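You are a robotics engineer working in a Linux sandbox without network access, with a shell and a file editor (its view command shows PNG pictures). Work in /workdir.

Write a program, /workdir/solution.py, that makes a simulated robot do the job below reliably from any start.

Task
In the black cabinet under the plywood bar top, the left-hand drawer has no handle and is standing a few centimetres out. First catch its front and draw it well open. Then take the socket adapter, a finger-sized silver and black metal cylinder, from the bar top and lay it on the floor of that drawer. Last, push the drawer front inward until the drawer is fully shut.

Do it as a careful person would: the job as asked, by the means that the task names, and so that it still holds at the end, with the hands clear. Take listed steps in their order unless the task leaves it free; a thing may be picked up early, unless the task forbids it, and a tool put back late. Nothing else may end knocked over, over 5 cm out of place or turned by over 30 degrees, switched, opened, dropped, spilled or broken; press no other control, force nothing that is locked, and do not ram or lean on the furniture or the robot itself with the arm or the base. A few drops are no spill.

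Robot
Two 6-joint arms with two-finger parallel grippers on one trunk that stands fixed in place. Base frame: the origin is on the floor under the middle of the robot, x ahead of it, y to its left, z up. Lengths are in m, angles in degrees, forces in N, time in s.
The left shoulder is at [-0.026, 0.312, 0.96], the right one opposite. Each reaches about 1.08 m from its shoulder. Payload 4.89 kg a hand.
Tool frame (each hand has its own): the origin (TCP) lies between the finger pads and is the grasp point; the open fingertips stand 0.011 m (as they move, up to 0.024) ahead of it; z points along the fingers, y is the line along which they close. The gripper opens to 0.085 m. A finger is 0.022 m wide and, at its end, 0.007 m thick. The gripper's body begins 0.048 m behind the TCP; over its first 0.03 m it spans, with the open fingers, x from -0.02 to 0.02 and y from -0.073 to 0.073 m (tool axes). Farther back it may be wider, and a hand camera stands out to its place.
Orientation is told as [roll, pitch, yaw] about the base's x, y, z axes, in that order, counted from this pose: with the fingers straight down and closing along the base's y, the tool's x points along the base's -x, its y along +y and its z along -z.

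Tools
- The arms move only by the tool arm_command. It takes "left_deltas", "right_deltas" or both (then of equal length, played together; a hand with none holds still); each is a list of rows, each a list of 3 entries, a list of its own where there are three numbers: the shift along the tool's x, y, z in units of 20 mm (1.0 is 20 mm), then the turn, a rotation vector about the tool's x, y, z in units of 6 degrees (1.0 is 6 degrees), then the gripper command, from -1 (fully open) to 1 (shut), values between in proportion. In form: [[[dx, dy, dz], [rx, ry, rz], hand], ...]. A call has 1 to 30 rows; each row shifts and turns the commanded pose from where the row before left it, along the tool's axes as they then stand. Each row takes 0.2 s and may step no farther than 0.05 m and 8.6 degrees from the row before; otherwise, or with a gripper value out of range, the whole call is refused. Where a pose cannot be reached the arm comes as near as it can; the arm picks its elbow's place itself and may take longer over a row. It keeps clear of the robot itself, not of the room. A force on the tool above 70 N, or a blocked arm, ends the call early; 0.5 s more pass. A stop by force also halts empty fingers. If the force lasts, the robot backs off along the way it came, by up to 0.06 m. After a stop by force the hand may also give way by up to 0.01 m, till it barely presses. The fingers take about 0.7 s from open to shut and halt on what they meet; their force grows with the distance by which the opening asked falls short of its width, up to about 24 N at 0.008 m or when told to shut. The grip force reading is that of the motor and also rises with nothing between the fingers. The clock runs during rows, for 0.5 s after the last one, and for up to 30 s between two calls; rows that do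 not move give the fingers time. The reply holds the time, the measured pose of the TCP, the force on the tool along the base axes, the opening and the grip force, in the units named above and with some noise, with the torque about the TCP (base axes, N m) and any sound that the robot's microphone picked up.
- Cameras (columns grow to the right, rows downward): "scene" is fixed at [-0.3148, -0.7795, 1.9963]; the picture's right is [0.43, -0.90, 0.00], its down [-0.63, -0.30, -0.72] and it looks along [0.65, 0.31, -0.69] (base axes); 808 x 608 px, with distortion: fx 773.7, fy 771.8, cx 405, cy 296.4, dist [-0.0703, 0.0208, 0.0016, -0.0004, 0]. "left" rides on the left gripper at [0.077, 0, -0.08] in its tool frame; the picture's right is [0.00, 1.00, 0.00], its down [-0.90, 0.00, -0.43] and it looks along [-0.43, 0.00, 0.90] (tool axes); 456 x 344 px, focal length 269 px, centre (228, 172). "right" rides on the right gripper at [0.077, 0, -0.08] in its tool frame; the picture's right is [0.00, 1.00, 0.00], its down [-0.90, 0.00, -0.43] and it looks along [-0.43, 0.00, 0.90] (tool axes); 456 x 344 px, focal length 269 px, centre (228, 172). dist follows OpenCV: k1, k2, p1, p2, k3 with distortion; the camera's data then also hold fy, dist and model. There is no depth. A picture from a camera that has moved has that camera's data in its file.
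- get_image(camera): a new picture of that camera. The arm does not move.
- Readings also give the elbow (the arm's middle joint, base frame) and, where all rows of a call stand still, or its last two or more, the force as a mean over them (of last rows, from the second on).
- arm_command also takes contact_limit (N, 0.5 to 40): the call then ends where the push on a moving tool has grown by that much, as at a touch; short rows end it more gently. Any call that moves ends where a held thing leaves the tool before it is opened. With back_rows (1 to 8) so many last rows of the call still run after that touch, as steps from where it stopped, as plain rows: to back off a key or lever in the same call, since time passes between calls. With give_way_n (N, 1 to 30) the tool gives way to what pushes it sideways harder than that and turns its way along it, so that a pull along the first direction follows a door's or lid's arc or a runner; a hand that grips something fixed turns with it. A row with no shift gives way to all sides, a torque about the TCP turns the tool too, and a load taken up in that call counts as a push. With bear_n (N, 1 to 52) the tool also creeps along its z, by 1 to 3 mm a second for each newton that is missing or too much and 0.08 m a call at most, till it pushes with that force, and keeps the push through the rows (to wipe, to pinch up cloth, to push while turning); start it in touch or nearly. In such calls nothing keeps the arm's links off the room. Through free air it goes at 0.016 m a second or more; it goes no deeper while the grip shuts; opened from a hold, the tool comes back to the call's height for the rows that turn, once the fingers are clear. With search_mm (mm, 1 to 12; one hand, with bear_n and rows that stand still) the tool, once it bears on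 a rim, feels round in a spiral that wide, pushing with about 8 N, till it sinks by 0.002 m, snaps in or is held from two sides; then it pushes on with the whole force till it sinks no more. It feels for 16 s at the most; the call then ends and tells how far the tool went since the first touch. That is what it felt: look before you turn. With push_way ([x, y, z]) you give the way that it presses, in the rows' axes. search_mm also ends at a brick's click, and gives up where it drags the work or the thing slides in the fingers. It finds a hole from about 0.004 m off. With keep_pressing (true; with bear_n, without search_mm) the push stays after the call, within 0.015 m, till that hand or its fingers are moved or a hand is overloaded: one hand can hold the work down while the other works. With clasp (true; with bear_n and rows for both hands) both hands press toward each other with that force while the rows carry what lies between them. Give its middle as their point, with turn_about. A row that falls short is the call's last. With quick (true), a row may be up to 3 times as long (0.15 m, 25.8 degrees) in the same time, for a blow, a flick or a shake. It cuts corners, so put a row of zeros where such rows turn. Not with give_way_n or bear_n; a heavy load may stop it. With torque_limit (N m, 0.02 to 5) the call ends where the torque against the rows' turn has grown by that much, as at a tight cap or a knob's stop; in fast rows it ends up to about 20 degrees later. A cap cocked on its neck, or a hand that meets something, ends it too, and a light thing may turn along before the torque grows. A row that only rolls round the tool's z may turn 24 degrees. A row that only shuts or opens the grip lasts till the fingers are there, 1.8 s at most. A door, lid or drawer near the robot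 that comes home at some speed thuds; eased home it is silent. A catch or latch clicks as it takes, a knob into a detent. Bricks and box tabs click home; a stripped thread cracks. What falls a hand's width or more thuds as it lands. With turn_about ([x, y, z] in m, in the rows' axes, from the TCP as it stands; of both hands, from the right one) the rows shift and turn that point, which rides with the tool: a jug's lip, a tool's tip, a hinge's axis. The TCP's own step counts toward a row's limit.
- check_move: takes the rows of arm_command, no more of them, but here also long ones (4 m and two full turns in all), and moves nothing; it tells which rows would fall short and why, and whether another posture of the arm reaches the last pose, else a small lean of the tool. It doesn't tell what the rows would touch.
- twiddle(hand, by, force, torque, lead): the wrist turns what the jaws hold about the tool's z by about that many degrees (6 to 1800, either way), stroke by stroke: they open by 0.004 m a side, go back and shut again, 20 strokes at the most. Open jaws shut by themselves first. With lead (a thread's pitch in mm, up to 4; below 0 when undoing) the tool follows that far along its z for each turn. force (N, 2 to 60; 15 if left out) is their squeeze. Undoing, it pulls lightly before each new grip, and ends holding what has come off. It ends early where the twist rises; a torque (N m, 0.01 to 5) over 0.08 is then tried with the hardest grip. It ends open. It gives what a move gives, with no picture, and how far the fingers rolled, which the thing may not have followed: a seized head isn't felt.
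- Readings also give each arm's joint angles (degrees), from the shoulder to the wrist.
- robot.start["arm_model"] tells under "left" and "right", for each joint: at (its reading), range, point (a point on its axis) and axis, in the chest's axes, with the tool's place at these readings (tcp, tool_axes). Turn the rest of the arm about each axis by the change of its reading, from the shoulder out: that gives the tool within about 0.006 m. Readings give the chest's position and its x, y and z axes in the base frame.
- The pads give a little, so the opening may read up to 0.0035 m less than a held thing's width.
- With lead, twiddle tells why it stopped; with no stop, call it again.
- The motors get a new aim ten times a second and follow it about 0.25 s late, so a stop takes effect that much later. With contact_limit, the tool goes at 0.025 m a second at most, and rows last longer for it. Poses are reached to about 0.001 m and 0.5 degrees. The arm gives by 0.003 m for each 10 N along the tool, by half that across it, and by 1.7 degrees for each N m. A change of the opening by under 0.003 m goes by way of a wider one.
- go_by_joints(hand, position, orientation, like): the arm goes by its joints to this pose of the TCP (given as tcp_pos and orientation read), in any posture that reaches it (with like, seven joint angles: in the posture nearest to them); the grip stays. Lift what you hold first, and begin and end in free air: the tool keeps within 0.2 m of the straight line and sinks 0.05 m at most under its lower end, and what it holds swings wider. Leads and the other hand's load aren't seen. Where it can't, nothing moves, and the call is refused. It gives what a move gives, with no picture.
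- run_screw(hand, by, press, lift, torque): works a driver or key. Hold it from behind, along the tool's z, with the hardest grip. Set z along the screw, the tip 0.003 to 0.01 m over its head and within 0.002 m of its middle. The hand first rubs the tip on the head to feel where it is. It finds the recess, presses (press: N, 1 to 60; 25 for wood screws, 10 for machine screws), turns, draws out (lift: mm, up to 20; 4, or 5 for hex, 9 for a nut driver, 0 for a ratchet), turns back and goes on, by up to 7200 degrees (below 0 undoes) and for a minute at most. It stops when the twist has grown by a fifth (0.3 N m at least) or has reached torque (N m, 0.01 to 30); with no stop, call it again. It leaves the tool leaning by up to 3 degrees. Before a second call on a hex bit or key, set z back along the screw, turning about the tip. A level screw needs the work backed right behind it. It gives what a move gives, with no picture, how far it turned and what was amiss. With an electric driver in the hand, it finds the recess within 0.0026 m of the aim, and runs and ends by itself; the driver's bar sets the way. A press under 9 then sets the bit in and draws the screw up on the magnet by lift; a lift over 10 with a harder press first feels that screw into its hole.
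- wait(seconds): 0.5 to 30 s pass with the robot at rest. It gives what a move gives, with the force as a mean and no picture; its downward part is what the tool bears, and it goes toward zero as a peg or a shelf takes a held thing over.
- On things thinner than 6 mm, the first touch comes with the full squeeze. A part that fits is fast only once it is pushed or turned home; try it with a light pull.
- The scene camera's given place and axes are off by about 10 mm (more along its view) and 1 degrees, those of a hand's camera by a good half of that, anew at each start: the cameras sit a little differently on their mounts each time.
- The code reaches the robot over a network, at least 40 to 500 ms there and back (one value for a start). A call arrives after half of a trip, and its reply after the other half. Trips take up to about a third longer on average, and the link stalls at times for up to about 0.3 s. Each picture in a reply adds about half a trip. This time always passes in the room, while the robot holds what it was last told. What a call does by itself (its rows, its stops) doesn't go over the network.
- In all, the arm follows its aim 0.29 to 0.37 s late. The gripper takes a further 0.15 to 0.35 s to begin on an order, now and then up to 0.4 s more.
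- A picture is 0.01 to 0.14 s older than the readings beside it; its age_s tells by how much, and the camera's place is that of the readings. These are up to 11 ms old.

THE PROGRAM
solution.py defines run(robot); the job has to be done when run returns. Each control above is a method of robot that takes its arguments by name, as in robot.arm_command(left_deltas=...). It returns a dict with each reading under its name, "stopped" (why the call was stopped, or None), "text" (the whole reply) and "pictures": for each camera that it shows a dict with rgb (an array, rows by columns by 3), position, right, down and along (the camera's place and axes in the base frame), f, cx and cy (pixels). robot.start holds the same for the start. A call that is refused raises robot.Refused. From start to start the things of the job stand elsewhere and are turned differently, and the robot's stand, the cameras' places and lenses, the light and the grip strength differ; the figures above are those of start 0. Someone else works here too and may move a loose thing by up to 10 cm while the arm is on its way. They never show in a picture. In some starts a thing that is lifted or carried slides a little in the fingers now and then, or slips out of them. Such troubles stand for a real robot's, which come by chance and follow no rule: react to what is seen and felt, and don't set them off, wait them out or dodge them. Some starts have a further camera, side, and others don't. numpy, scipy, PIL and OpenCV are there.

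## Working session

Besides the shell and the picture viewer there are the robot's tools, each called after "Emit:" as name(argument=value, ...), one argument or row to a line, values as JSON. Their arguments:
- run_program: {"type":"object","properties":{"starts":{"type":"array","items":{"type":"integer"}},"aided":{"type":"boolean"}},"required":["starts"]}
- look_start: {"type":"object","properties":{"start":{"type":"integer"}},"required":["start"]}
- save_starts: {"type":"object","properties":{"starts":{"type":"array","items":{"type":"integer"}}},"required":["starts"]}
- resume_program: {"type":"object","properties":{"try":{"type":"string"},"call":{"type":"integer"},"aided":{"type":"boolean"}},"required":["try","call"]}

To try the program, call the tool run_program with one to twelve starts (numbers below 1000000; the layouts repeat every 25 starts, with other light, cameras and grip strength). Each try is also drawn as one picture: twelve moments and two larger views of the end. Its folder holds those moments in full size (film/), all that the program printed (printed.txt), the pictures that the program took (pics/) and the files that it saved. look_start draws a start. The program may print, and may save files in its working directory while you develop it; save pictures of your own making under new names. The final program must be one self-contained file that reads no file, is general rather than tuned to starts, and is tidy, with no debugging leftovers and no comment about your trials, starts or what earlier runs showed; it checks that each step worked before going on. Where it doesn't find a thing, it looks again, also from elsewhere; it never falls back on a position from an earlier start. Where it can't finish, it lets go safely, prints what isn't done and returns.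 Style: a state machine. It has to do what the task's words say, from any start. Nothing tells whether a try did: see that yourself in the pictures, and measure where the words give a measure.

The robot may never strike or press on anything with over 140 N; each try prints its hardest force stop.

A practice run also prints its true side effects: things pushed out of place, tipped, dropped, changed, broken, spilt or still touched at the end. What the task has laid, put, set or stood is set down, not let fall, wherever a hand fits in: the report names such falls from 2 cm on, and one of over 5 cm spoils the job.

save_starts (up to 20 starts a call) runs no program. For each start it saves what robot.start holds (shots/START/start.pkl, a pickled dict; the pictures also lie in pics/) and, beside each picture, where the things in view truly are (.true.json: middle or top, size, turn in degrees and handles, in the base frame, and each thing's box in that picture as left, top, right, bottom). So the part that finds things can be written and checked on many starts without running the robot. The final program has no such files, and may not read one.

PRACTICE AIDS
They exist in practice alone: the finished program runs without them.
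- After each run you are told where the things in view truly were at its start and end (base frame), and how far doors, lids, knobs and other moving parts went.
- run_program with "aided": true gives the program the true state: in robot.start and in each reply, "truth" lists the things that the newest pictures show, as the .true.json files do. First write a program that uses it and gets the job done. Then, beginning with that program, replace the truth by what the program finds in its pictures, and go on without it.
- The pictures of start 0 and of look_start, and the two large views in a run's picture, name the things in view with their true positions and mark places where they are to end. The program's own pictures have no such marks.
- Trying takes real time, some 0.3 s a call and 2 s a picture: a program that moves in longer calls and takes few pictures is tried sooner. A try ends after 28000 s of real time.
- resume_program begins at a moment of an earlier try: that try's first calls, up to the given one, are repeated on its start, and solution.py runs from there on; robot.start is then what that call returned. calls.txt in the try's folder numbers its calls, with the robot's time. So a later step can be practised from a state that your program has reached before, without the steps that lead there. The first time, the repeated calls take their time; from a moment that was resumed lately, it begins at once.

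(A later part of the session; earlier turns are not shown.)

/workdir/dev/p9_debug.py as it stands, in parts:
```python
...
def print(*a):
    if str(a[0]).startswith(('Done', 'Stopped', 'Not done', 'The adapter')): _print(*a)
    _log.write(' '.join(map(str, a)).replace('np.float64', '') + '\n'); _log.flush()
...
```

Emit:
run_program(
  starts=[400,401,402,403,404,405,406,407,408,409,410,411],
)

```text
start 400: the program ran to its end; ended at 143 s after 46 calls; force stops 0; side effects: none; picture: runs/031_start400/film.png
truly, at the start (base frame, m): far black cabinet left drawer middle [0.75, -0.561, 0.749], slid to 0.06 (shut 0.0, open 0.36); socket adapter middle [0.709, -0.698, 1.091], turned -30.0 degrees; far black cabinet left drawer floor top [0.77, -0.583, 0.722], turned -135.0 degrees
truly, at the end (base frame, m): far black cabinet left drawer middle [0.792, -0.603, 0.749], slid to -0.0 (shut 0.0, open 0.36)
truly, parts that move: far black cabinet left drawer slides from 0 (shut) to 360 (open) mm: 60 at the start, -0 to 351.8 on the way, -0 at the end; bar clamp jaw slides from -80 (shut) to 100 (open) mm: 0 at the start, 0 to 0 on the way, 0 at the end; bar clamp trigger slides from 0 (shut) to 10 (open) mm: -0 at the start, -0 to -0 on the way, -0 at the end; bar clamp release button slides from 0 (shut) to 4 (open) mm: -0 at the start, -0 to -0 on the way, -0 at the end; far black cabinet left door turns from 0 (shut) to 105 (open) degrees: 0 at the start, 0 to 0 on the way, 0 at the end
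Done: the adapter lies in the drawer, and the drawer is shut.

start 401: the program ran to its end; ended at 141 s after 45 calls; force stops 0; side effects: none; picture: runs/031_start401/film.png
truly, at the start (base frame, m): far black cabinet left drawer middle [0.877, 0.084, 0.749], slid to 0.06 (shut 0.0, open 0.36); socket adapter middle [0.965, 0.087, 1.091], turned 85.0 degrees
truly, at the end (base frame, m): far black cabinet left drawer middle [0.937, 0.084, 0.749], slid to -0.0 (shut 0.0, open 0.36); socket adapter middle [1.08, 0.145, 0.732], turned 89.0 degrees
truly, parts that move: far black cabinet left drawer slides from 0 (shut) to 360 (open) mm: 60 at the start, -0 to 353.2 on the way, -0 at the end; bar clamp jaw slides from -80 (shut) to 100 (open) mm: 0 at the start, 0 to 0 on the way, 0 at the end; far black cabinet left door turns from 0 (shut) to 105 (open) degrees: 0 at the start, 0 to 0 on the way, 0 at the end
Done: the adapter lies in the drawer, and the drawer is shut.

start 402: the program ran to its end; ended at 149 s after 49 calls; force stops 0; side effects: none; picture: runs/031_start402/film.png
truly, at the start (base frame, m): far black cabinet left drawer middle [0.827, 0.134, 0.749], slid to 0.06 (shut 0.0, open 0.36); socket adapter middle [0.881, 0.021, 1.091], turned 75.0 degrees
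truly, at the end (base frame, m): far black cabinet left drawer middle [0.887, 0.134, 0.749], slid to -0.0 (shut 0.0, open 0.36); socket adapter middle [1.031, 0.064, 0.732], turned 0.0 degrees
truly, parts that move: far black cabinet left drawer slides from 0 (shut) to 360 (open) mm: 60 at the start, -0 to 351.3 on the way, -0 at the end; bar clamp release button slides from 0 (shut) to 4 (open) mm: -0 at the start, -0 to -0 on the way, -0 at the end; bar clamp jaw slides from -80 (shut) to 100 (open) mm: 0 at the start, 0 to 0 on the way, 0 at the end; bar clamp trigger slides from 0 (shut) to 10 (open) mm: -0 at the start, -0 to -0 on the way, -0 at the end; far black cabinet left door turns from 0 (shut) to 105 (open) degrees: 0 at the start, 0 to 0 on the way, 0 at the end; far black cabinet right drawer slides from 0 (shut) to 360 (open) mm: 0 at the start, 0 to 0 on the way, 0 at the end
Done: the adapter lies in the drawer, and the drawer is shut.

start 403: the program ran to its end; ended at 152 s after 45 calls; force stops 0; side effects: none; picture: runs/031_start403/film.png
truly, at the start (base frame, m): far black cabinet left drawer middle [0.877, 0.134, 0.749], slid to 0.06 (shut 0.0, open 0.36); socket adapter middle [0.941, 0.237, 1.091], turned -132.0 degrees
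truly, at the end (base frame, m): far black cabinet left drawer middle [0.937, 0.134, 0.749], slid to -0.0 (shut 0.0, open 0.36); socket adapter middle [1.074, 0.199, 0.732], turned -89.0 degrees
truly, parts that move: far black cabinet left drawer slides from 0 (shut) to 360 (open) mm: 60 at the start, -0 to 353.4 on the way, -0 at the end; bar clamp release button slides from 0 (shut) to 4 (open) mm: -0 at the start, -0 to -0 on the way, -0 at the end; bar clamp jaw slides from -80 (shut) to 100 (open) mm: 0 at the start, 0 to 0 on the way, 0 at the end; bar clamp trigger slides from 0 (shut) to 10 (open) mm: -0 at the start, -0 to -0 on the way, -0 at the end; far black cabinet left door turns from 0 (shut) to 105 (open) degrees: 0 at the start, 0 to 0 on the way, 0 at the end
Done: the adapter lies in the drawer, and the drawer is shut.

start 404: the program ran to its end; ended at 190 s after 61 calls; force stops 0; side effects: none; picture: runs/031_start404/film.png
truly, at the start (base frame, m): far black cabinet left drawer middle [0.977, 0.134, 0.749], slid to 0.06 (shut 0.0, open 0.36); socket adapter middle [0.99, 0.035, 1.091], turned 33.0 degrees; far black cabinet left drawer floor top [1.007, 0.132, 0.722], turned -90.0 degrees
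truly, at the end (base frame, m): far black cabinet left drawer middle [1.037, 0.134, 0.749], slid to -0.0 (shut 0.0, open 0.36); socket adapter middle [1.181, 0.198, 0.732], turned 0.0 degrees
truly, parts that move: far black cabinet left drawer slides from 0 (shut) to 360 (open) mm: 60 at the start, -0 to 352.5 on the way, -0 at the end; bar clamp release button slides from 0 (shut) to 4 (open) mm: -0 at the start, -0 to -0 on the way, -0 at the end; bar clamp jaw slides from -80 (shut) to 100 (open) mm: 0 at the start, 0 to 0 on the way, 0 at the end; bar clamp trigger slides from 0 (shut) to 10 (open) mm: -0 at the start, -0 to -0 on the way, -0 at the end; far black cabinet left door turns from 0 (shut) to 105 (open) degrees: 0 at the start, 0 to 0 on the way, 0 at the end
Done: the adapter lies in the drawer, and the drawer is shut.

start 405: the program ran to its end; ended at 160 s after 59 calls; force stops 0; side effects: none; picture: runs/031_start405/film.png
truly, at the start (base frame, m): far black cabinet left drawer middle [0.777, -0.066, 0.749], slid to 0.06 (shut 0.0, open 0.36); socket adapter middle [0.951, -0.343, 1.091], turned -27.0 degrees; bar clamp middle [0.79, -0.2, 0.927], turned -176.0 degrees
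truly, at the end (base frame, m): far black cabinet left drawer middle [0.837, -0.066, 0.749], slid to -0.0 (shut 0.0, open 0.36); socket adapter middle [0.981, -0.136, 0.732], turned 0.0 degrees
truly, parts that move: far black cabinet left drawer slides from 0 (shut) to 360 (open) mm: 60 at the start, -0 to 350.1 on the way, -0 at the end; bar clamp jaw slides from -80 (shut) to 100 (open) mm: 0 at the start, 0 to 0 on the way, 0 at the end; bar clamp trigger slides from 0 (shut) to 10 (open) mm: -0 at the start, -0 to -0 on the way, -0 at the end; bar clamp release button slides from 0 (shut) to 4 (open) mm: -0 at the start, -0 to -0 on the way, -0 at the end; far black cabinet right drawer slides from 0 (shut) to 360 (open) mm: 0 at the start, 0 to 0 on the way, 0 at the end; far black cabinet left door turns from 0 (shut) to 105 (open) degrees: 0 at the start, 0 to 0 on the way, 0 at the end
Done: the adapter lies in the drawer, and the drawer is shut.

start 406: the program ran to its end; ended at 146 s after 50 calls; force stops 0; side effects: none; picture: runs/031_start406/film.png
truly, at the start (base frame, m): far black cabinet left drawer middle [0.827, -0.116, 0.749], slid to 0.06 (shut 0.0, open 0.36); socket adapter middle [1.027, -0.297, 1.091], turned -80.0 degrees; far black cabinet left drawer floor top [0.857, -0.118, 0.722], turned -90.0 degrees
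truly, at the end (base frame, m): far black cabinet left drawer middle [0.887, -0.116, 0.749], slid to -0.0 (shut 0.0, open 0.36); socket adapter middle [1.029, -0.186, 0.732], turned -89.0 degrees
truly, parts that move: far black cabinet left drawer slides from 0 (shut) to 360 (open) mm: 60 at the start, -0 to 349.9 on the way, -0 at the end; bar clamp jaw slides from -80 (shut) to 100 (open) mm: 0 at the start, 0 to 0 on the way, 0 at the end; bar clamp trigger slides from 0 (shut) to 10 (open) mm: -0 at the start, -0 to -0 on the way, -0 at the end; bar clamp release button slides from 0 (shut) to 4 (open) mm: -0 at the start, -0 to -0 on the way, -0 at the end
Done: the adapter lies in the drawer, and the drawer is shut.

start 407: the program ran to its end; ended at 144 s after 51 calls; force stops 0; side effects: none; picture: runs/031_start407/film.png
truly, at the start (base frame, m): far black cabinet left drawer middle [0.827, 0.084, 0.749], slid to 0.06 (shut 0.0, open 0.36); socket adapter middle [1.003, 0.164, 1.091], turned -179.0 degrees; far black cabinet left drawer floor top [0.857, 0.082, 0.722], turned -90.0 degrees
truly, at the end (base frame, m): far black cabinet left drawer middle [0.887, 0.084, 0.749], slid to -0.0 (shut 0.0, open 0.36); socket adapter middle [1.035, 0.148, 0.732], turned 180.0 degrees
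truly, parts that move: far black cabinet left drawer slides from 0 (shut) to 360 (open) mm: 60 at the start, -0 to 350.7 on the way, -0 at the end; bar clamp release button slides from 0 (shut) to 4 (open) mm: -0 at the start, -0 to -0 on the way, -0 at the end; bar clamp jaw slides from -80 (shut) to 100 (open) mm: 0 at the start, 0 to 0 on the way, 0 at the end; bar clamp trigger slides from 0 (shut) to 10 (open) mm: -0 at the start, -0 to -0 on the way, -0 at the end; far black cabinet left door turns from 0 (shut) to 105 (open) degrees: 0 at the start, 0 to 0 on the way, 0 at the end
Done: the adapter lies in the drawer, and the drawer is shut.

start 408: the program ran to its end; ended at 147 s after 49 calls; force stops 0; side effects: none; picture: runs/031_start408/film.png
truly, at the start (base frame, m): far black cabinet left drawer middle [0.877, 0.034, 0.749], slid to 0.06 (shut 0.0, open 0.36); socket adapter middle [1.008, -0.107, 1.091], turned 33.0 degrees; far black cabinet left drawer floor top [0.907, 0.032, 0.722], turned -90.0 degrees
truly, at the end (base frame, m): far black cabinet left drawer middle [0.937, 0.034, 0.749], slid to -0.0 (shut 0.0, open 0.36); socket adapter middle [1.08, -0.037, 0.732], turned 0.0 degrees
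truly, parts that move: far black cabinet left drawer slides from 0 (shut) to 360 (open) mm: 60 at the start, -0 to 349.6 on the way, -0 at the end; bar clamp release button slides from 0 (shut) to 4 (open) mm: -0 at the start, -0 to -0 on the way, -0 at the end; bar clamp jaw slides from -80 (shut) to 100 (open) mm: 0 at the start, 0 to 0 on the way, 0 at the end; bar clamp trigger slides from 0 (shut) to 10 (open) mm: -0 at the start, -0 to -0 on the way, -0 at the end; far black cabinet left door turns from 0 (shut) to 105 (open) degrees: 0 at the start, 0 to 0 on the way, 0 at the end; far black cabinet right drawer slides from 0 (shut) to 360 (open) mm: 0 at the start, 0 to 0 on the way, 0 at the end
Done: the adapter lies in the drawer, and the drawer is shut.

start 409: the program ran to its end; ended at 140 s after 45 calls; force stops 0; side effects: none; picture: runs/031_start409/film.png
truly, at the start (base frame, m): far black cabinet left drawer middle [0.827, 0.084, 0.749], slid to 0.06 (shut 0.0, open 0.36); socket adapter middle [1.035, 0.255, 1.091], turned 66.0 degrees
truly, at the end (base frame, m): far black cabinet left drawer middle [0.887, 0.084, 0.749], slid to -0.0 (shut 0.0, open 0.36); socket adapter middle [1.028, 0.149, 0.732], turned 90.0 degrees
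truly, parts that move: far black cabinet left drawer slides from 0 (shut) to 360 (open) mm: 60 at the start, -0 to 349.1 on the way, -0 at the end; bar clamp release button slides from 0 (shut) to 4 (open) mm: -0 at the start, -0 to -0 on the way, -0 at the end; bar clamp jaw slides from -80 (shut) to 100 (open) mm: 0 at the start, 0 to 0 on the way, 0 at the end; bar clamp trigger slides from 0 (shut) to 10 (open) mm: -0 at the start, -0 to -0 on the way, -0 at the end; far black cabinet left door turns from 0 (shut) to 105 (open) degrees: 0 at the start, 0 to 0 on the way, 0 at the end
Done: the adapter lies in the drawer, and the drawer is shut.

start 410: the program ran to its end; ended at 171 s after 63 calls; force stops 0; side effects: none; picture: runs/031_start410/film.png
truly, at the start (base frame, m): far black cabinet left drawer middle [0.877, 0.184, 0.749], slid to 0.06 (shut 0.0, open 0.36); socket adapter middle [1.031, 0.177, 1.091], turned 173.0 degrees; far black cabinet left drawer floor top [0.907, 0.183, 0.722], turned -90.0 degrees
truly, at the end (base frame, m): far black cabinet left drawer middle [0.937, 0.184, 0.749], slid to -0.0 (shut 0.0, open 0.36); socket adapter middle [1.083, 0.247, 0.732], turned 180.0 degrees
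truly, parts that move: far black cabinet left drawer slides from 0 (shut) to 360 (open) mm: 60 at the start, -0 to 350.8 on the way, -0 at the end; bar clamp release button slides from 0 (shut) to 4 (open) mm: -0 at the start, -0 to -0 on the way, -0 at the end; bar clamp jaw slides from -80 (shut) to 100 (open) mm: 0 at the start, 0 to 0 on the way, 0 at the end; bar clamp trigger slides from 0 (shut) to 10 (open) mm: -0 at the start, -0 to -0 on the way, -0 at the end; far black cabinet left door turns from 0 (shut) to 105 (open) degrees: 0 at the start, 0 to 0 on the way, 0 at the end
Done: the adapter lies in the drawer, and the drawer is shut.

start 411: the program ran to its end; ended at 142 s after 46 calls; force stops 0; side effects: none; picture: runs/031_start411/film.png
truly, at the start (base frame, m): far black cabinet left drawer middle [0.827, 0.184, 0.749], slid to 0.06 (shut 0.0, open 0.36); socket adapter middle [0.812, 0.073, 1.091], turned -58.0 degrees; far black cabinet left drawer floor top [0.857, 0.182, 0.722], turned -90.0 degrees
truly, at the end (base frame, m): far black cabinet left drawer middle [0.887, 0.184, 0.749], slid to -0.0 (shut 0.0, open 0.36); socket adapter middle [1.032, 0.252, 0.732], turned 0.0 degrees
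truly, parts that move: far black cabinet left drawer slides from 0 (shut) to 360 (open) mm: 60 at the start, -0 to 350 on the way, -0 at the end; bar clamp jaw slides from -80 (shut) to 100 (open) mm: 0 at the start, 0 to 0 on the way, 0 at the end; bar clamp trigger slides from 0 (shut) to 10 (open) mm: -0 at the start, -0 to -0 on the way, -0 at the end; far black cabinet left door turns from 0 (shut) to 105 (open) degrees: 0 at the start, 0 to 0 on the way, 0 at the end
Done: the adapter lies in the drawer, and the drawer is shut.
```

```bash
cd /workdir && ls runs/031_start400/pics | grep png | tail -4; python3 - <<'E'
import glob,cv2,numpy as np
ims=[]
for s in range(400,412):
    f=sorted(glob.glob(f'runs/031_start{s}/pics/*.png'))[-1]
    im=cv2.imread(f);im=cv2.resize(im,(456,344));cv2.putText(im,str(s),(6,24),0,0.8,(0,255,255),2);ims.append(im)
cv2.imwrite('dev/last_031.png',np.vstack([np.hstack(ims[i:i+4]) for i in (0,4,8)]))
E
```

```text
027_right.png
029_right.png
032_right.png
048_right.png
```

View /workdir/dev/last_031.png

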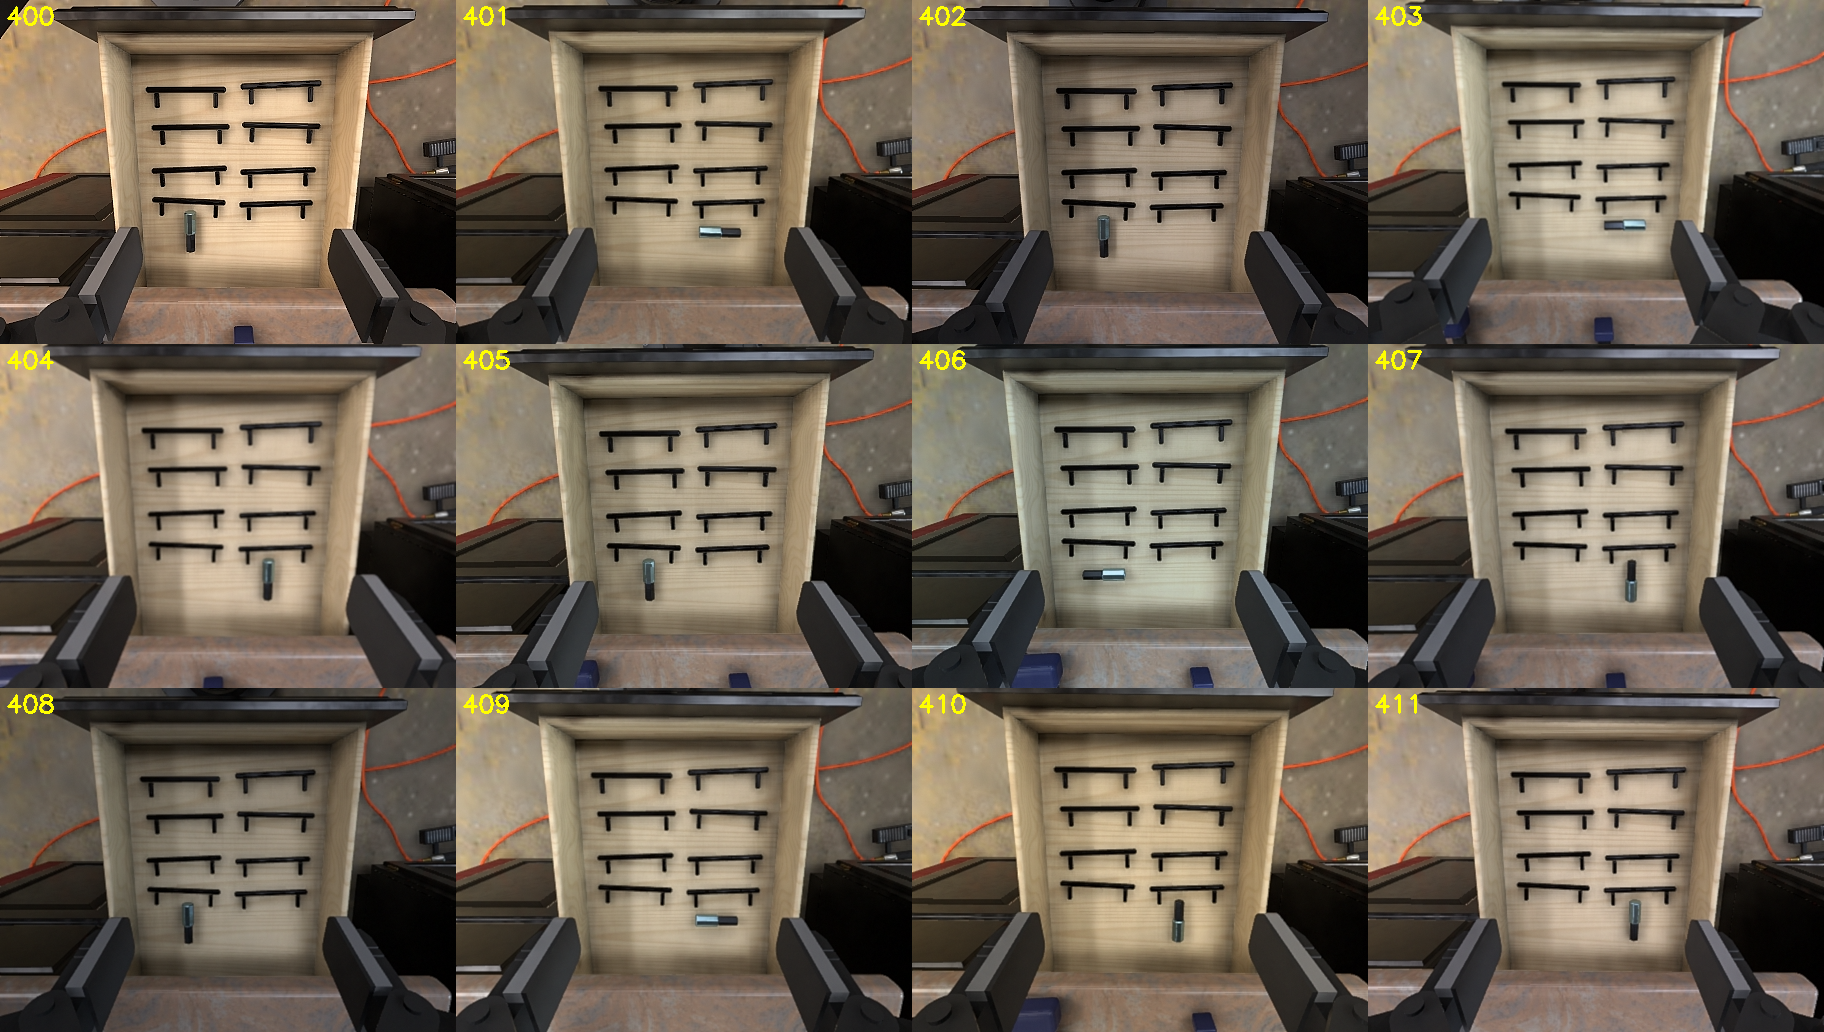

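Emit:
run_program(
  starts=[412,413,414,415,416,417,418,419,420,421,422,423],
)

```text
start 412: the program ran to its end; ended at 145 s after 53 calls; force stops 0; side effects: none; picture: runs/032_start412/film.png
truly, at the start (base frame, m): far black cabinet left drawer middle [0.877, -0.066, 0.749], slid to 0.06 (shut 0.0, open 0.36); socket adapter middle [0.97, 0.027, 1.091], turned 75.0 degrees; far black cabinet left drawer floor top [0.907, -0.068, 0.722], turned -90.0 degrees
truly, at the end (base frame, m): far black cabinet left drawer middle [0.937, -0.066, 0.749], slid to -0.0 (shut 0.0, open 0.36); socket adapter middle [1.085, -0.02, 0.732], turned 90.0 degrees
truly, parts that move: far black cabinet left drawer slides from 0 (shut) to 360 (open) mm: 60 at the start, -0 to 349.9 on the way, -0 at the end; bar clamp release button slides from 0 (shut) to 4 (open) mm: -0 at the start, -0 to -0 on the way, -0 at the end; bar clamp jaw slides from -80 (shut) to 100 (open) mm: 0 at the start, 0 to 0 on the way, 0 at the end; bar clamp trigger slides from 0 (shut) to 10 (open) mm: -0 at the start, -0 to -0 on the way, -0 at the end; far black cabinet left door turns from 0 (shut) to 105 (open) degrees: 0 at the start, 0 to 0 on the way, 0 at the end
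Done: the adapter lies in the drawer, and the drawer is shut.

start 413: the program ran to its end; ended at 134 s after 46 calls; force stops 0; side effects: none; picture: runs/032_start413/film.png
truly, at the start (base frame, m): far black cabinet left drawer middle [0.877, 0.134, 0.749], slid to 0.06 (shut 0.0, open 0.36); socket adapter middle [0.998, 0.143, 1.091], turned 165.0 degrees; far black cabinet left drawer floor top [0.907, 0.132, 0.722], turned -90.0 degrees
truly, at the end (base frame, m): far black cabinet left drawer middle [0.937, 0.134, 0.749], slid to -0.0 (shut 0.0, open 0.36); socket adapter middle [1.084, 0.201, 0.732], turned 179.0 degrees
truly, parts that move: far black cabinet left drawer slides from 0 (shut) to 360 (open) mm: 60 at the start, -0 to 353.7 on the way, -0 at the end; bar clamp release button slides from 0 (shut) to 4 (open) mm: -0 at the start, -0 to -0 on the way, -0 at the end; bar clamp jaw slides from -80 (shut) to 100 (open) mm: 0 at the start, 0 to 0 on the way, 0 at the end; bar clamp trigger slides from 0 (shut) to 10 (open) mm: -0 at the start, -0 to -0 on the way, -0 at the end; far black cabinet left door turns from 0 (shut) to 105 (open) degrees: 0 at the start, 0 to 0 on the way, 0 at the end
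Done: the adapter lies in the drawer, and the drawer is shut.

start 414: the program ran to its end; ended at 140 s after 45 calls; force stops 0; side effects: none; picture: runs/032_start414/film.png
truly, at the start (base frame, m): far black cabinet left drawer middle [0.827, -0.016, 0.749], slid to 0.06 (shut 0.0, open 0.36); socket adapter middle [0.984, -0.175, 1.091], turned -105.0 degrees; far black cabinet left drawer floor top [0.857, -0.018, 0.722], turned -90.0 degrees
truly, at the end (base frame, m): far black cabinet left drawer middle [0.887, -0.016, 0.749], slid to -0.0 (shut 0.0, open 0.36); socket adapter middle [1.018, -0.085, 0.732], turned -91.0 degrees
truly, parts that move: far black cabinet left drawer slides from 0 (shut) to 360 (open) mm: 60 at the start, -0 to 350.4 on the way, -0 at the end; bar clamp jaw slides from -80 (shut) to 100 (open) mm: 0 at the start, 0 to 0 on the way, 0 at the end; bar clamp trigger slides from 0 (shut) to 10 (open) mm: -0 at the start, -0 to -0 on the way, -0 at the end; bar clamp release button slides from 0 (shut) to 4 (open) mm: -0 at the start, -0 to -0 on the way, -0 at the end; far black cabinet left door turns from 0 (shut) to 105 (open) degrees: 0 at the start, 0 to 0 on the way, 0 at the end
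Done: the adapter lies in the drawer, and the drawer is shut.

start 415: the program ran to its end; ended at 151 s after 53 calls; force stops 0; side effects: none; picture: runs/032_start415/film.png
truly, at the start (base frame, m): far black cabinet left drawer middle [0.827, -0.216, 0.749], slid to 0.06 (shut 0.0, open 0.36); socket adapter middle [0.99, -0.118, 1.091], turned 32.0 degrees; far black cabinet left drawer floor top [0.857, -0.217, 0.722], turned -90.0 degrees
truly, at the end (base frame, m): far black cabinet left drawer middle [0.887, -0.216, 0.749], slid to -0.0 (shut 0.0, open 0.36); socket adapter middle [1.029, -0.289, 0.732], turned 1.0 degrees
truly, parts that move: far black cabinet left drawer slides from 0 (shut) to 360 (open) mm: 60 at the start, -0 to 351 on the way, -0 at the end; bar clamp trigger slides from 0 (shut) to 10 (open) mm: -0 at the start, -0 to -0 on the way, -0 at the end; bar clamp jaw slides from -80 (shut) to 100 (open) mm: 0 at the start, 0 to 0 on the way, 0 at the end; bar clamp release button slides from 0 (shut) to 4 (open) mm: -0 at the start, -0 to -0 on the way, -0 at the end
Done: the adapter lies in the drawer, and the drawer is shut.

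start 416: the program ran to its end; ended at 147 s after 46 calls; force stops 0; side effects: none; picture: runs/032_start416/film.png
truly, at the start (base frame, m): far black cabinet left drawer middle [0.877, 0.084, 0.749], slid to 0.06 (shut 0.0, open 0.36); socket adapter middle [0.868, 0.291, 1.091], turned 124.0 degrees; far black cabinet left drawer floor top [0.907, 0.082, 0.722], turned -90.0 degrees
truly, at the end (base frame, m): far black cabinet left drawer middle [0.937, 0.084, 0.749], slid to -0.0 (shut 0.0, open 0.36); socket adapter middle [1.083, 0.146, 0.732], turned 179.0 degrees
truly, parts that move: far black cabinet left drawer slides from 0 (shut) to 360 (open) mm: 60 at the start, -0 to 351.5 on the way, -0 at the end; bar clamp release button slides from 0 (shut) to 4 (open) mm: -0 at the start, -0 to -0 on the way, -0 at the end; bar clamp jaw slides from -80 (shut) to 100 (open) mm: 0 at the start, 0 to 0 on the way, 0 at the end; bar clamp trigger slides from 0 (shut) to 10 (open) mm: -0 at the start, -0 to -0 on the way, -0 at the end; far black cabinet left door turns from 0 (shut) to 105 (open) degrees: 0 at the start, 0 to 0 on the way, 0 at the end
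Done: the adapter lies in the drawer, and the drawer is shut.

start 417: the program ran to its end; ended at 166 s after 58 calls; force stops 0; side effects: none; picture: runs/032_start417/film.png
truly, at the start (base frame, m): far black cabinet left drawer middle [0.877, -0.066, 0.749], slid to 0.06 (shut 0.0, open 0.36); socket adapter middle [1.012, -0.13, 1.091], turned -45.0 degrees; far black cabinet left drawer floor top [0.907, -0.068, 0.722], turned -90.0 degrees
truly, at the end (base frame, m): far black cabinet left drawer middle [0.937, -0.066, 0.749], slid to -0.0 (shut 0.0, open 0.36); socket adapter middle [1.077, -0.127, 0.732], turned -91.0 degrees
truly, parts that move: far black cabinet left drawer slides from 0 (shut) to 360 (open) mm: 60 at the start, -0 to 349.5 on the way, -0 at the end; bar clamp jaw slides from -80 (shut) to 100 (open) mm: 0 at the start, 0 to 0 on the way, 0 at the end; bar clamp trigger slides from 0 (shut) to 10 (open) mm: -0 at the start, -0 to -0 on the way, -0 at the end; bar clamp release button slides from 0 (shut) to 4 (open) mm: -0 at the start, -0 to -0 on the way, -0 at the end; far black cabinet left door turns from 0 (shut) to 105 (open) degrees: 0 at the start, 0 to 0 on the way, 0 at the end
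Done: the adapter lies in the drawer, and the drawer is shut.

start 418: the program ran to its end; ended at 142 s after 45 calls; force stops 0; side effects: none; picture: runs/032_start418/film.png
truly, at the start (base frame, m): far black cabinet left drawer middle [0.927, 0.134, 0.749], slid to 0.06 (shut 0.0, open 0.36); socket adapter middle [1.03, 0.154, 1.091], turned -133.0 degrees; far black cabinet left drawer floor top [0.957, 0.132, 0.722], turned -90.0 degrees
truly, at the end (base frame, m): far black cabinet left drawer middle [0.987, 0.134, 0.749], slid to -0.0 (shut 0.0, open 0.36); socket adapter middle [1.129, 0.203, 0.732], turned -88.0 degrees
truly, parts that move: far black cabinet left drawer slides from 0 (shut) to 360 (open) mm: 60 at the start, -0 to 352.7 on the way, -0 at the end; bar clamp release button slides from 0 (shut) to 4 (open) mm: -0 at the start, -0 to -0 on the way, -0 at the end; bar clamp jaw slides from -80 (shut) to 100 (open) mm: 0 at the start, 0 to 0 on the way, 0 at the end; bar clamp trigger slides from 0 (shut) to 10 (open) mm: -0 at the start, -0 to -0 on the way, -0 at the end; far black cabinet left door turns from 0 (shut) to 105 (open) degrees: 0 at the start, 0 to 0 on the way, 0 at the end
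Done: the adapter lies in the drawer, and the drawer is shut.

start 419: the program ran to its end; ended at 152 s after 50 calls; force stops 0; side effects: none; picture: runs/032_start419/film.png
truly, at the start (base frame, m): far black cabinet left drawer middle [0.827, 0.184, 0.749], slid to 0.06 (shut 0.0, open 0.36); socket adapter middle [1.038, 0.229, 1.091], turned -83.0 degrees; far black cabinet left drawer floor top [0.857, 0.183, 0.722], turned -90.0 degrees
truly, at the end (base frame, m): far black cabinet left drawer middle [0.887, 0.184, 0.749], slid to -0.0 (shut 0.0, open 0.36); socket adapter middle [1.023, 0.236, 0.732], turned -88.0 degrees
truly, parts that move: far black cabinet left drawer slides from 0 (shut) to 360 (open) mm: 60 at the start, -0 to 345.8 on the way, -0 at the end; bar clamp release button slides from 0 (shut) to 4 (open) mm: -0 at the start, -0 to -0 on the way, -0 at the end; bar clamp jaw slides from -80 (shut) to 100 (open) mm: 0 at the start, 0 to 0 on the way, 0 at the end; bar clamp trigger slides from 0 (shut) to 10 (open) mm: -0 at the start, -0 to -0 on the way, -0 at the end; far black cabinet left door turns from 0 (shut) to 105 (open) degrees: 0 at the start, 0 to 0 on the way, 0 at the end
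Done: the adapter lies in the drawer, and the drawer is shut.

start 420: the program ran to its end; ended at 148 s after 48 calls; force stops 0; side effects: none; picture: runs/032_start420/film.png
truly, at the start (base frame, m): far black cabinet left drawer middle [0.877, 0.134, 0.749], slid to 0.06 (shut 0.0, open 0.36); socket adapter middle [0.932, -0.048, 1.091], turned -70.0 degrees
truly, at the end (base frame, m): far black cabinet left drawer middle [0.937, 0.134, 0.749], slid to -0.0 (shut 0.0, open 0.36); socket adapter middle [1.072, 0.073, 0.732], turned -90.0 degrees
truly, parts that move: far black cabinet left drawer slides from 0 (shut) to 360 (open) mm: 60 at the start, -0 to 349.7 on the way, -0 at the end; bar clamp release button slides from 0 (shut) to 4 (open) mm: -0 at the start, -0 to -0 on the way, -0 at the end; bar clamp jaw slides from -80 (shut) to 100 (open) mm: 0 at the start, 0 to 0 on the way, 0 at the end; bar clamp trigger slides from 0 (shut) to 10 (open) mm: -0 at the start, -0 to -0 on the way, -0 at the end; far black cabinet right drawer slides from 0 (shut) to 360 (open) mm: 0 at the start, 0 to 0 on the way, 0 at the end; far black cabinet left door turns from 0 (shut) to 105 (open) degrees: 0 at the start, 0 to 0 on the way, 0 at the end
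Done: the adapter lies in the drawer, and the drawer is shut.

start 421: the program ran to its end; ended at 149 s after 45 calls; force stops 0; side effects: none; picture: runs/032_start421/film.png
truly, at the start (base frame, m): far black cabinet left drawer middle [0.827, 0.134, 0.749], slid to 0.06 (shut 0.0, open 0.36); socket adapter middle [0.948, 0.104, 1.091], turned -74.0 degrees; far black cabinet left drawer floor top [0.857, 0.132, 0.722], turned -90.0 degrees
truly, at the end (base frame, m): far black cabinet left drawer middle [0.887, 0.134, 0.749], slid to -0.0 (shut 0.0, open 0.36); socket adapter middle [1.022, 0.193, 0.732], turned -90.0 degrees
truly, parts that move: far black cabinet left drawer slides from 0 (shut) to 360 (open) mm: 60 at the start, -0 to 349.6 on the way, -0 at the end; bar clamp release button slides from 0 (shut) to 4 (open) mm: -0 at the start, -0 to -0 on the way, -0 at the end; bar clamp jaw slides from -80 (shut) to 100 (open) mm: 0 at the start, 0 to 0 on the way, 0 at the end; bar clamp trigger slides from 0 (shut) to 10 (open) mm: -0 at the start, -0 to -0 on the way, -0 at the end; far black cabinet left door turns from 0 (shut) to 105 (open) degrees: 0 at the start, 0 to 0 on the way, 0 at the end
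Done: the adapter lies in the drawer, and the drawer is shut.

start 422: the program ran to its end; ended at 139 s after 45 calls; force stops 0; side effects: none; picture: runs/032_start422/film.png
truly, at the start (base frame, m): far black cabinet left drawer middle [0.827, 0.084, 0.749], slid to 0.06 (shut 0.0, open 0.36); socket adapter middle [0.966, 0.199, 1.091], turned -110.0 degrees; far black cabinet left drawer floor top [0.857, 0.082, 0.722], turned -90.0 degrees
truly, at the end (base frame, m): far black cabinet left drawer middle [0.887, 0.084, 0.749], slid to -0.0 (shut 0.0, open 0.36); socket adapter middle [1.022, 0.144, 0.732], turned -88.0 degrees
truly, parts that move: far black cabinet left drawer slides from 0 (shut) to 360 (open) mm: 60 at the start, -0 to 355.6 on the way, -0 at the end; bar clamp release button slides from 0 (shut) to 4 (open) mm: -0 at the start, -0 to -0 on the way, -0 at the end; bar clamp jaw slides from -80 (shut) to 100 (open) mm: 0 at the start, 0 to 0 on the way, 0 at the end; bar clamp trigger slides from 0 (shut) to 10 (open) mm: -0 at the start, -0 to -0 on the way, -0 at the end; far black cabinet left door turns from 0 (shut) to 105 (open) degrees: 0 at the start, 0 to 0 on the way, 0 at the end
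Done: the adapter lies in the drawer, and the drawer is shut.

start 423: the program ran to its end; ended at 206 s after 80 calls; force stops 0; side effects: none; picture: runs/032_start423/film.png
truly, at the start (base frame, m): far black cabinet left drawer middle [0.877, -0.166, 0.749], slid to 0.06 (shut 0.0, open 0.36); socket adapter middle [1.019, -0.137, 1.091], turned 148.0 degrees; far black cabinet left drawer floor top [0.907, -0.168, 0.722], turned -90.0 degrees
truly, at the end (base frame, m): far black cabinet left drawer middle [0.937, -0.166, 0.749], slid to -0.0 (shut 0.0, open 0.36); socket adapter middle [1.077, -0.239, 0.732], turned -180.0 degrees
truly, parts that move: far black cabinet left drawer slides from 0 (shut) to 360 (open) mm: 60 at the start, -0 to 352.2 on the way, -0 at the end; bar clamp trigger slides from 0 (shut) to 10 (open) mm: -0 at the start, -0 to -0 on the way, -0 at the end; bar clamp jaw slides from -80 (shut) to 100 (open) mm: 0 at the start, 0 to 0 on the way, 0 at the end; bar clamp release button slides from 0 (shut) to 4 (open) mm: -0 at the start, -0 to -0 on the way, -0 at the end; far black cabinet right drawer slides from 0 (shut) to 360 (open) mm: 0 at the start, 0 to 0 on the way, 0 at the end; far black cabinet left door turns from 0 (shut) to 105 (open) degrees: 0 at the start, 0 to 0 on the way, 0 at the end
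Done: the adapter lies in the drawer, and the drawer is shut.
```

```bash
cd /workdir && ls runs/032_start423; cut -c1-260 runs/032_start423/calls.txt | head -90
```

```text
calls.txt
film
film.png
pics
printed.txt
solution.py
1 5.3 s arm_command
2 8.4 s arm_command
3 8.4 s get_image
4 12.7 s arm_command
5 12.7 s get_image
6 17.5 s arm_command
7 17.6 s get_image
8 21.4 s arm_command
9 23.5 s arm_command
10 26.7 s arm_command
11 40.1 s arm_command
12 41.8 s arm_command
13 44.3 s arm_command
14 47.9 s arm_command
15 47.9 s get_image
16 50.3 s arm_command
17 50.4 s get_image
18 52.1 s arm_command
19 54.5 s arm_command
20 54.5 s get_image
21 61.5 s arm_command
22 61.6 s get_image
23 63.9 s arm_command
24 64.0 s get_image
25 66.7 s arm_command
26 68.6 s arm_command
27 71.1 s arm_command
28 76.6 s arm_command
29 76.7 s get_image
30 78.9 s arm_command
31 79.0 s get_image
32 81.5 s arm_command
33 84.6 s arm_command
34 87.0 s arm_command
35 88.7 s arm_command
36 93.5 s arm_command
37 97.2 s arm_command
38 98.9 s arm_command
39 101.5 s arm_command
40 103.4 s arm_command
41 105.3 s arm_command
42 105.3 s get_image
43 108.1 s arm_command
44 108.2 s get_image
45 110.4 s arm_command
46 110.5 s get_image
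47 112.8 s arm_command
48 116.1 s arm_command
49 118.4 s arm_command
50 120.6 s arm_command
51 122.9 s arm_command
52 125.2 s arm_command
53 127.1 s arm_command
54 127.2 s get_image
55 129.9 s arm_command
56 130.0 s get_image
57 132.4 s arm_command
58 132.4 s get_image
59 134.8 s arm_command
60 137.8 s arm_command
61 140.4 s arm_command
62 142.1 s arm_command
63 148.8 s arm_command
64 151.7 s arm_command
65 154.6 s arm_command
66 156.3 s arm_command
67 160.2 s arm_command
68 162.4 s arm_command
69 164.7 s arm_command
70 164.8 s get_image
71 168.2 s arm_command
72 170.5 s arm_command
73 172.4 s arm_command
74 175.6 s arm_command
75 190.6 s arm_command
76 195.3 s arm_command
77 197.0 s arm_command
78 199.8 s arm_command
79 202.1 s arm_command
80 206.2 s arm_command
```

View /workdir/runs/032_start423/film.png

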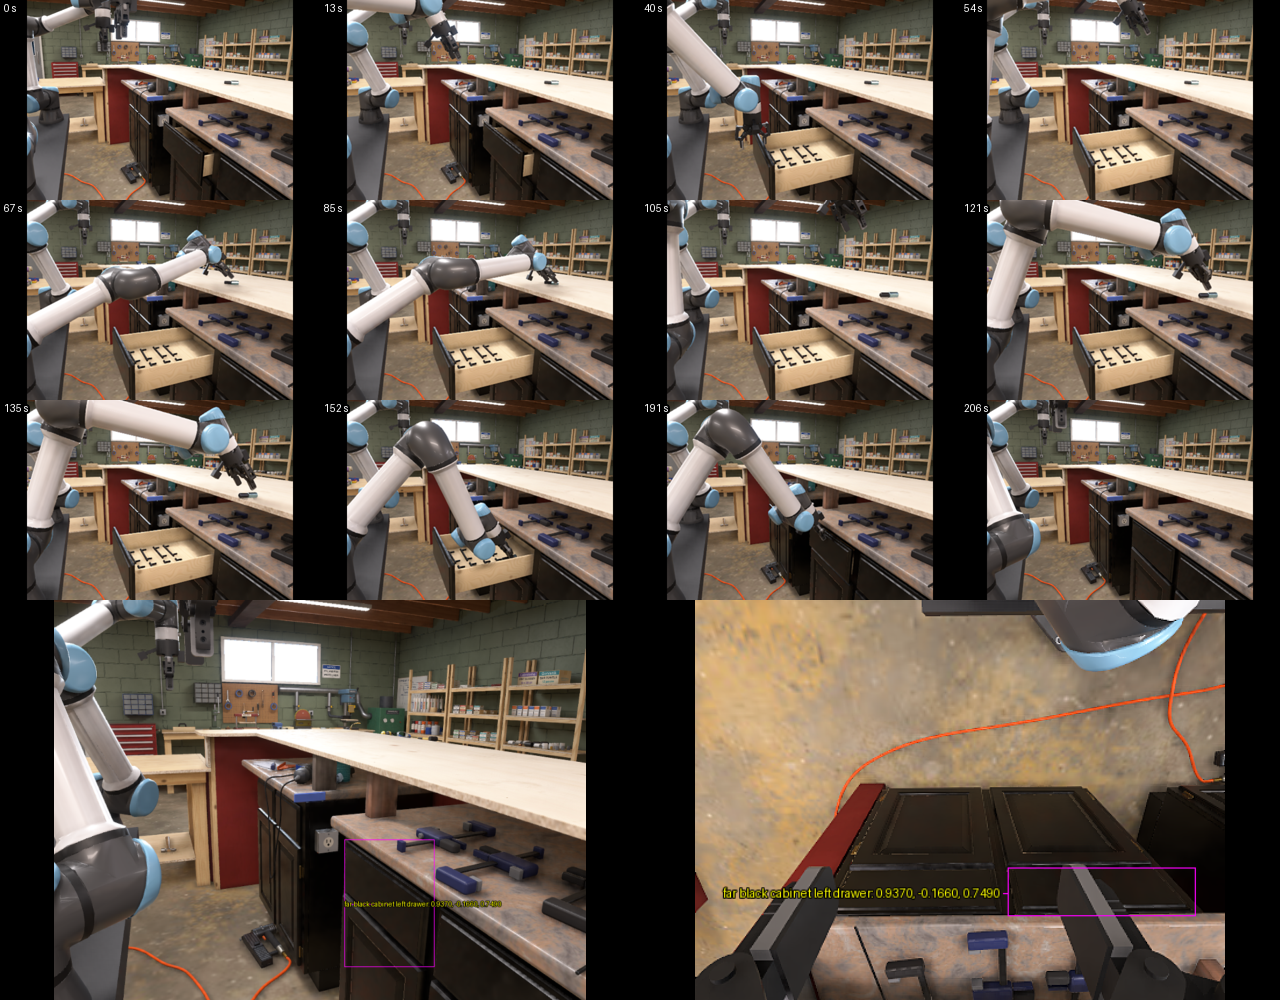

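```bash
cd /workdir && python3 - <<'E'
import glob,re
for d in sorted(glob.glob('runs/03[12]_*')):
    L=[l.split() for l in open(d+'/calls.txt')]
    s=''.join('I' if l[3]=='get_image' else 'a' for l in L)
    print(d[-3:],[len(x) for x in s.split('I')], open(d+'/printed.txt').read().strip()[:40])
E
md5sum solution.py runs/032_start423/solution.py runs/031_start400/solution.py
```

```text
400 [2, 1, 1, 7, 1, 2, 1, 1, 11, 10] Done: the adapter lies in the drawer, an
401 [2, 1, 1, 7, 1, 2, 1, 1, 10, 10] Done: the adapter lies in the drawer, an
402 [2, 1, 1, 7, 1, 2, 2, 1, 1, 11, 10] Done: the adapter lies in the drawer, an
403 [2, 1, 1, 7, 1, 2, 1, 1, 10, 10] Done: the adapter lies in the drawer, an
404 [2, 1, 1, 7, 1, 2, 1, 1, 10, 1, 1, 11, 10] Done: the adapter lies in the drawer, an
405 [2, 1, 1, 7, 1, 2, 1, 1, 8, 1, 1, 11, 10] Done: the adapter lies in the drawer, an
406 [2, 1, 1, 7, 1, 2, 1, 1, 2, 1, 10, 10] Done: the adapter lies in the drawer, an
407 [2, 1, 1, 7, 1, 2, 1, 1, 2, 1, 11, 10] Done: the adapter lies in the drawer, an
408 [2, 1, 1, 7, 1, 2, 2, 1, 1, 11, 10] Done: the adapter lies in the drawer, an
409 [2, 1, 1, 7, 1, 2, 1, 1, 10, 10] Done: the adapter lies in the drawer, an
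410 [2, 1, 1, 1, 7, 1, 2, 1, 1, 10, 1, 1, 11, 10] Done: the adapter lies in the drawer, an
411 [2, 1, 1, 7, 1, 2, 1, 1, 11, 10] Done: the adapter lies in the drawer, an
412 [2, 1, 1, 7, 1, 2, 2, 1, 1, 2, 1, 10, 10] Done: the adapter lies in the drawer, an
413 [2, 1, 1, 7, 1, 2, 1, 1, 11, 10] Done: the adapter lies in the drawer, an
414 [2, 1, 1, 7, 1, 2, 1, 1, 10, 10] Done: the adapter lies in the drawer, an
415 [2, 1, 1, 7, 1, 2, 1, 1, 2, 1, 1, 11, 10] Done: the adapter lies in the drawer, an
416 [2, 1, 1, 7, 1, 2, 1, 1, 11, 10] Done: the adapter lies in the drawer, an
417 [2, 1, 1, 7, 1, 2, 1, 1, 8, 1, 1, 10, 10] Done: the adapter lies in the drawer, an
418 [2, 1, 1, 7, 1, 2, 1, 1, 10, 10] Done: the adapter lies in the drawer, an
419 [2, 1, 1, 7, 1, 2, 1, 1, 2, 1, 10, 10] Done: the adapter lies in the drawer, an
420 [2, 1, 1, 7, 1, 2, 2, 1, 1, 10, 10] Done: the adapter lies in the drawer, an
421 [2, 1, 1, 7, 1, 2, 1, 1, 10, 10] Done: the adapter lies in the drawer, an
422 [2, 1, 1, 7, 1, 2, 1, 1, 10, 10] Done: the adapter lies in the drawer, an
423 [2, 1, 1, 7, 1, 2, 1, 1, 4, 1, 10, 1, 1, 7, 1, 1, 11, 10] Done: the adapter lies in the drawer, an
f46dfc0d88ccabdf3322ef17d50d7d22  solution.py
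f46dfc0d88ccabdf3322ef17d50d7d22  runs/032_start423/solution.py
f46dfc0d88ccabdf3322ef17d50d7d22  runs/031_start400/solution.py
```

```bash
cd /workdir && python3 - <<'E'
import glob,cv2,numpy as np
rows=[]
for r,i in (('031_start405',7),('032_start417',7),('032_start423',12)):
    fs=[f for f in sorted(glob.glob(f'runs/{r}/pics/*.png')) if not f.split('/')[-1].startswith('000')]
    print(r,[f.split('/')[-1][:-4] for f in fs])
    ims=[]
    for f in fs[i:i+4]:
        im=cv2.resize(cv2.imread(f),(456,344));cv2.putText(im,r[-3:]+' '+f.split('/')[-1][:-4],(6,24),0,0.7,(0,0,255),2);ims.append(im)
    rows.append(np.hstack(ims))
cv2.imwrite('dev/regrips.png',np.vstack(rows))
E
```

```text
031_start405 ['004_right', '007_right', '010_right', '021_right', '023_right', '027_right', '029_right', '032_right', '044_right', '046_right', '049_right', '065_right']
032_start417 ['004_right', '007_right', '010_right', '021_right', '023_right', '027_right', '029_right', '032_right', '044_right', '046_right', '049_right', '064_right']
032_start423 ['004_right', '007_right', '009_right', '021_right', '023_right', '027_right', '030_right', '032_right', '039_right', '041_right', '056_right', '058_right', '060_right', '071_right', '073_right', '075_right', '091_right']
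```

View /workdir/dev/regrips.png

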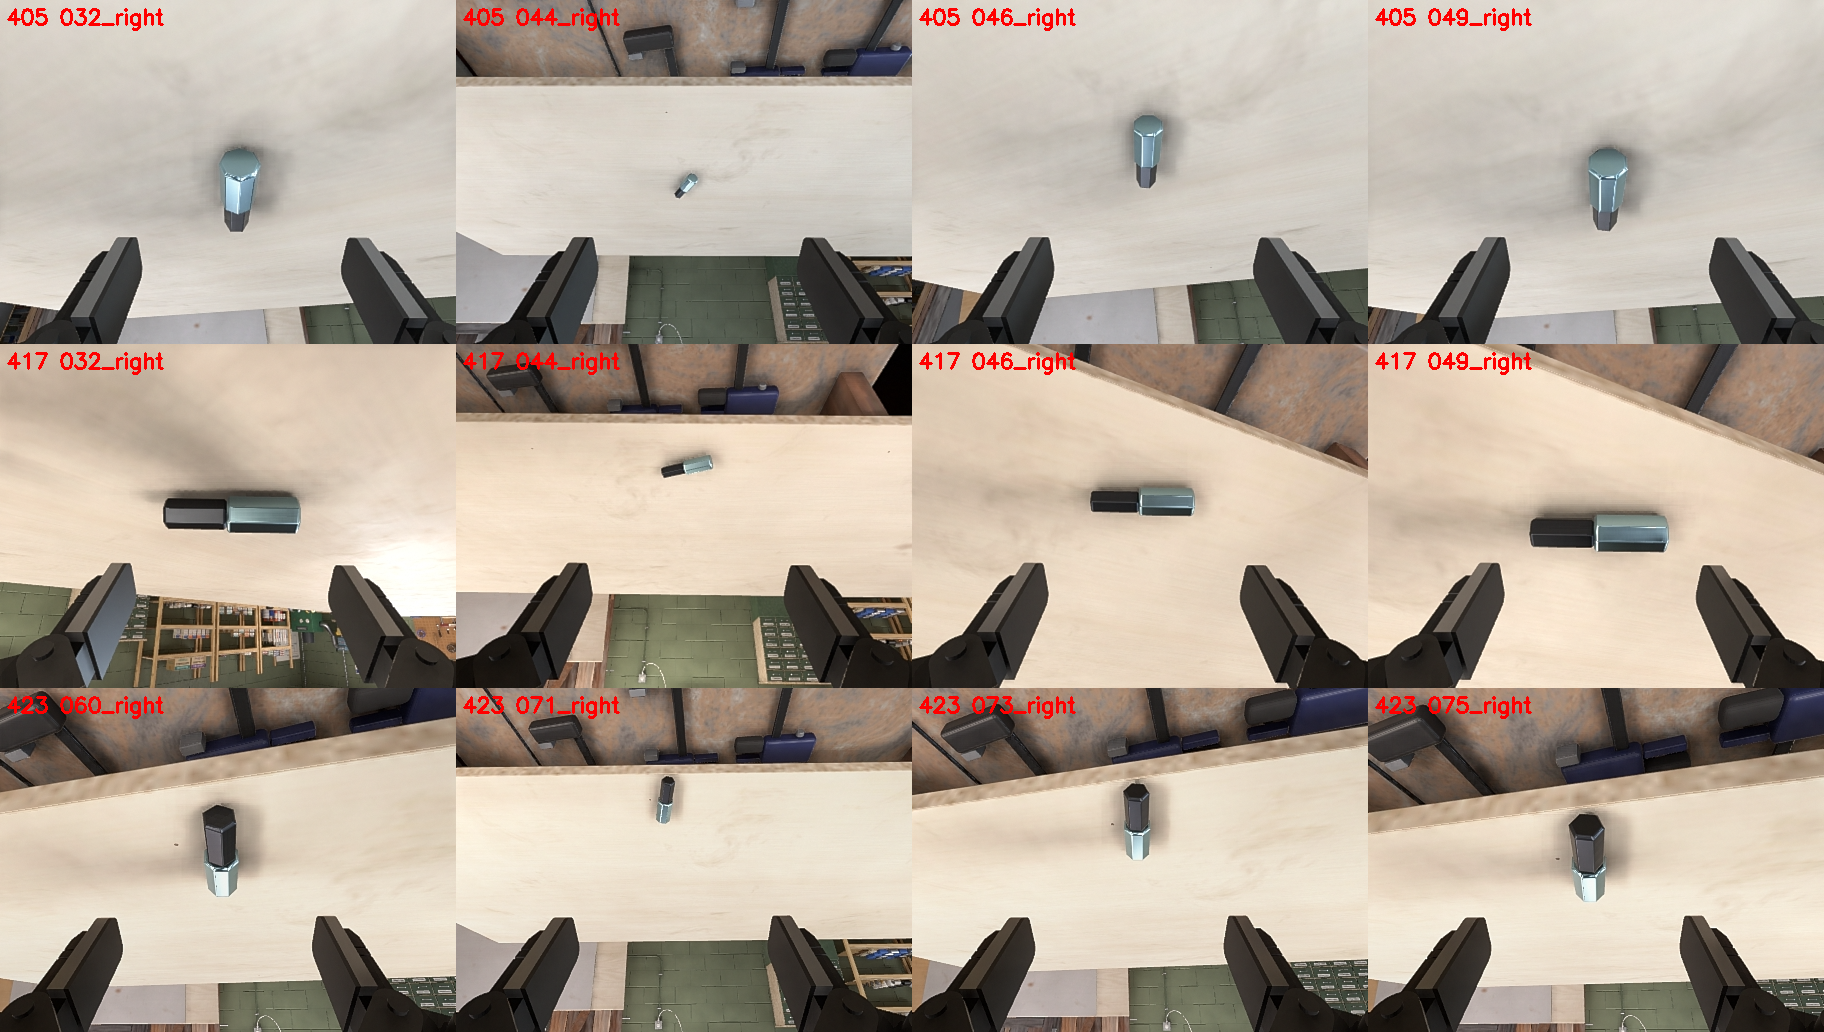

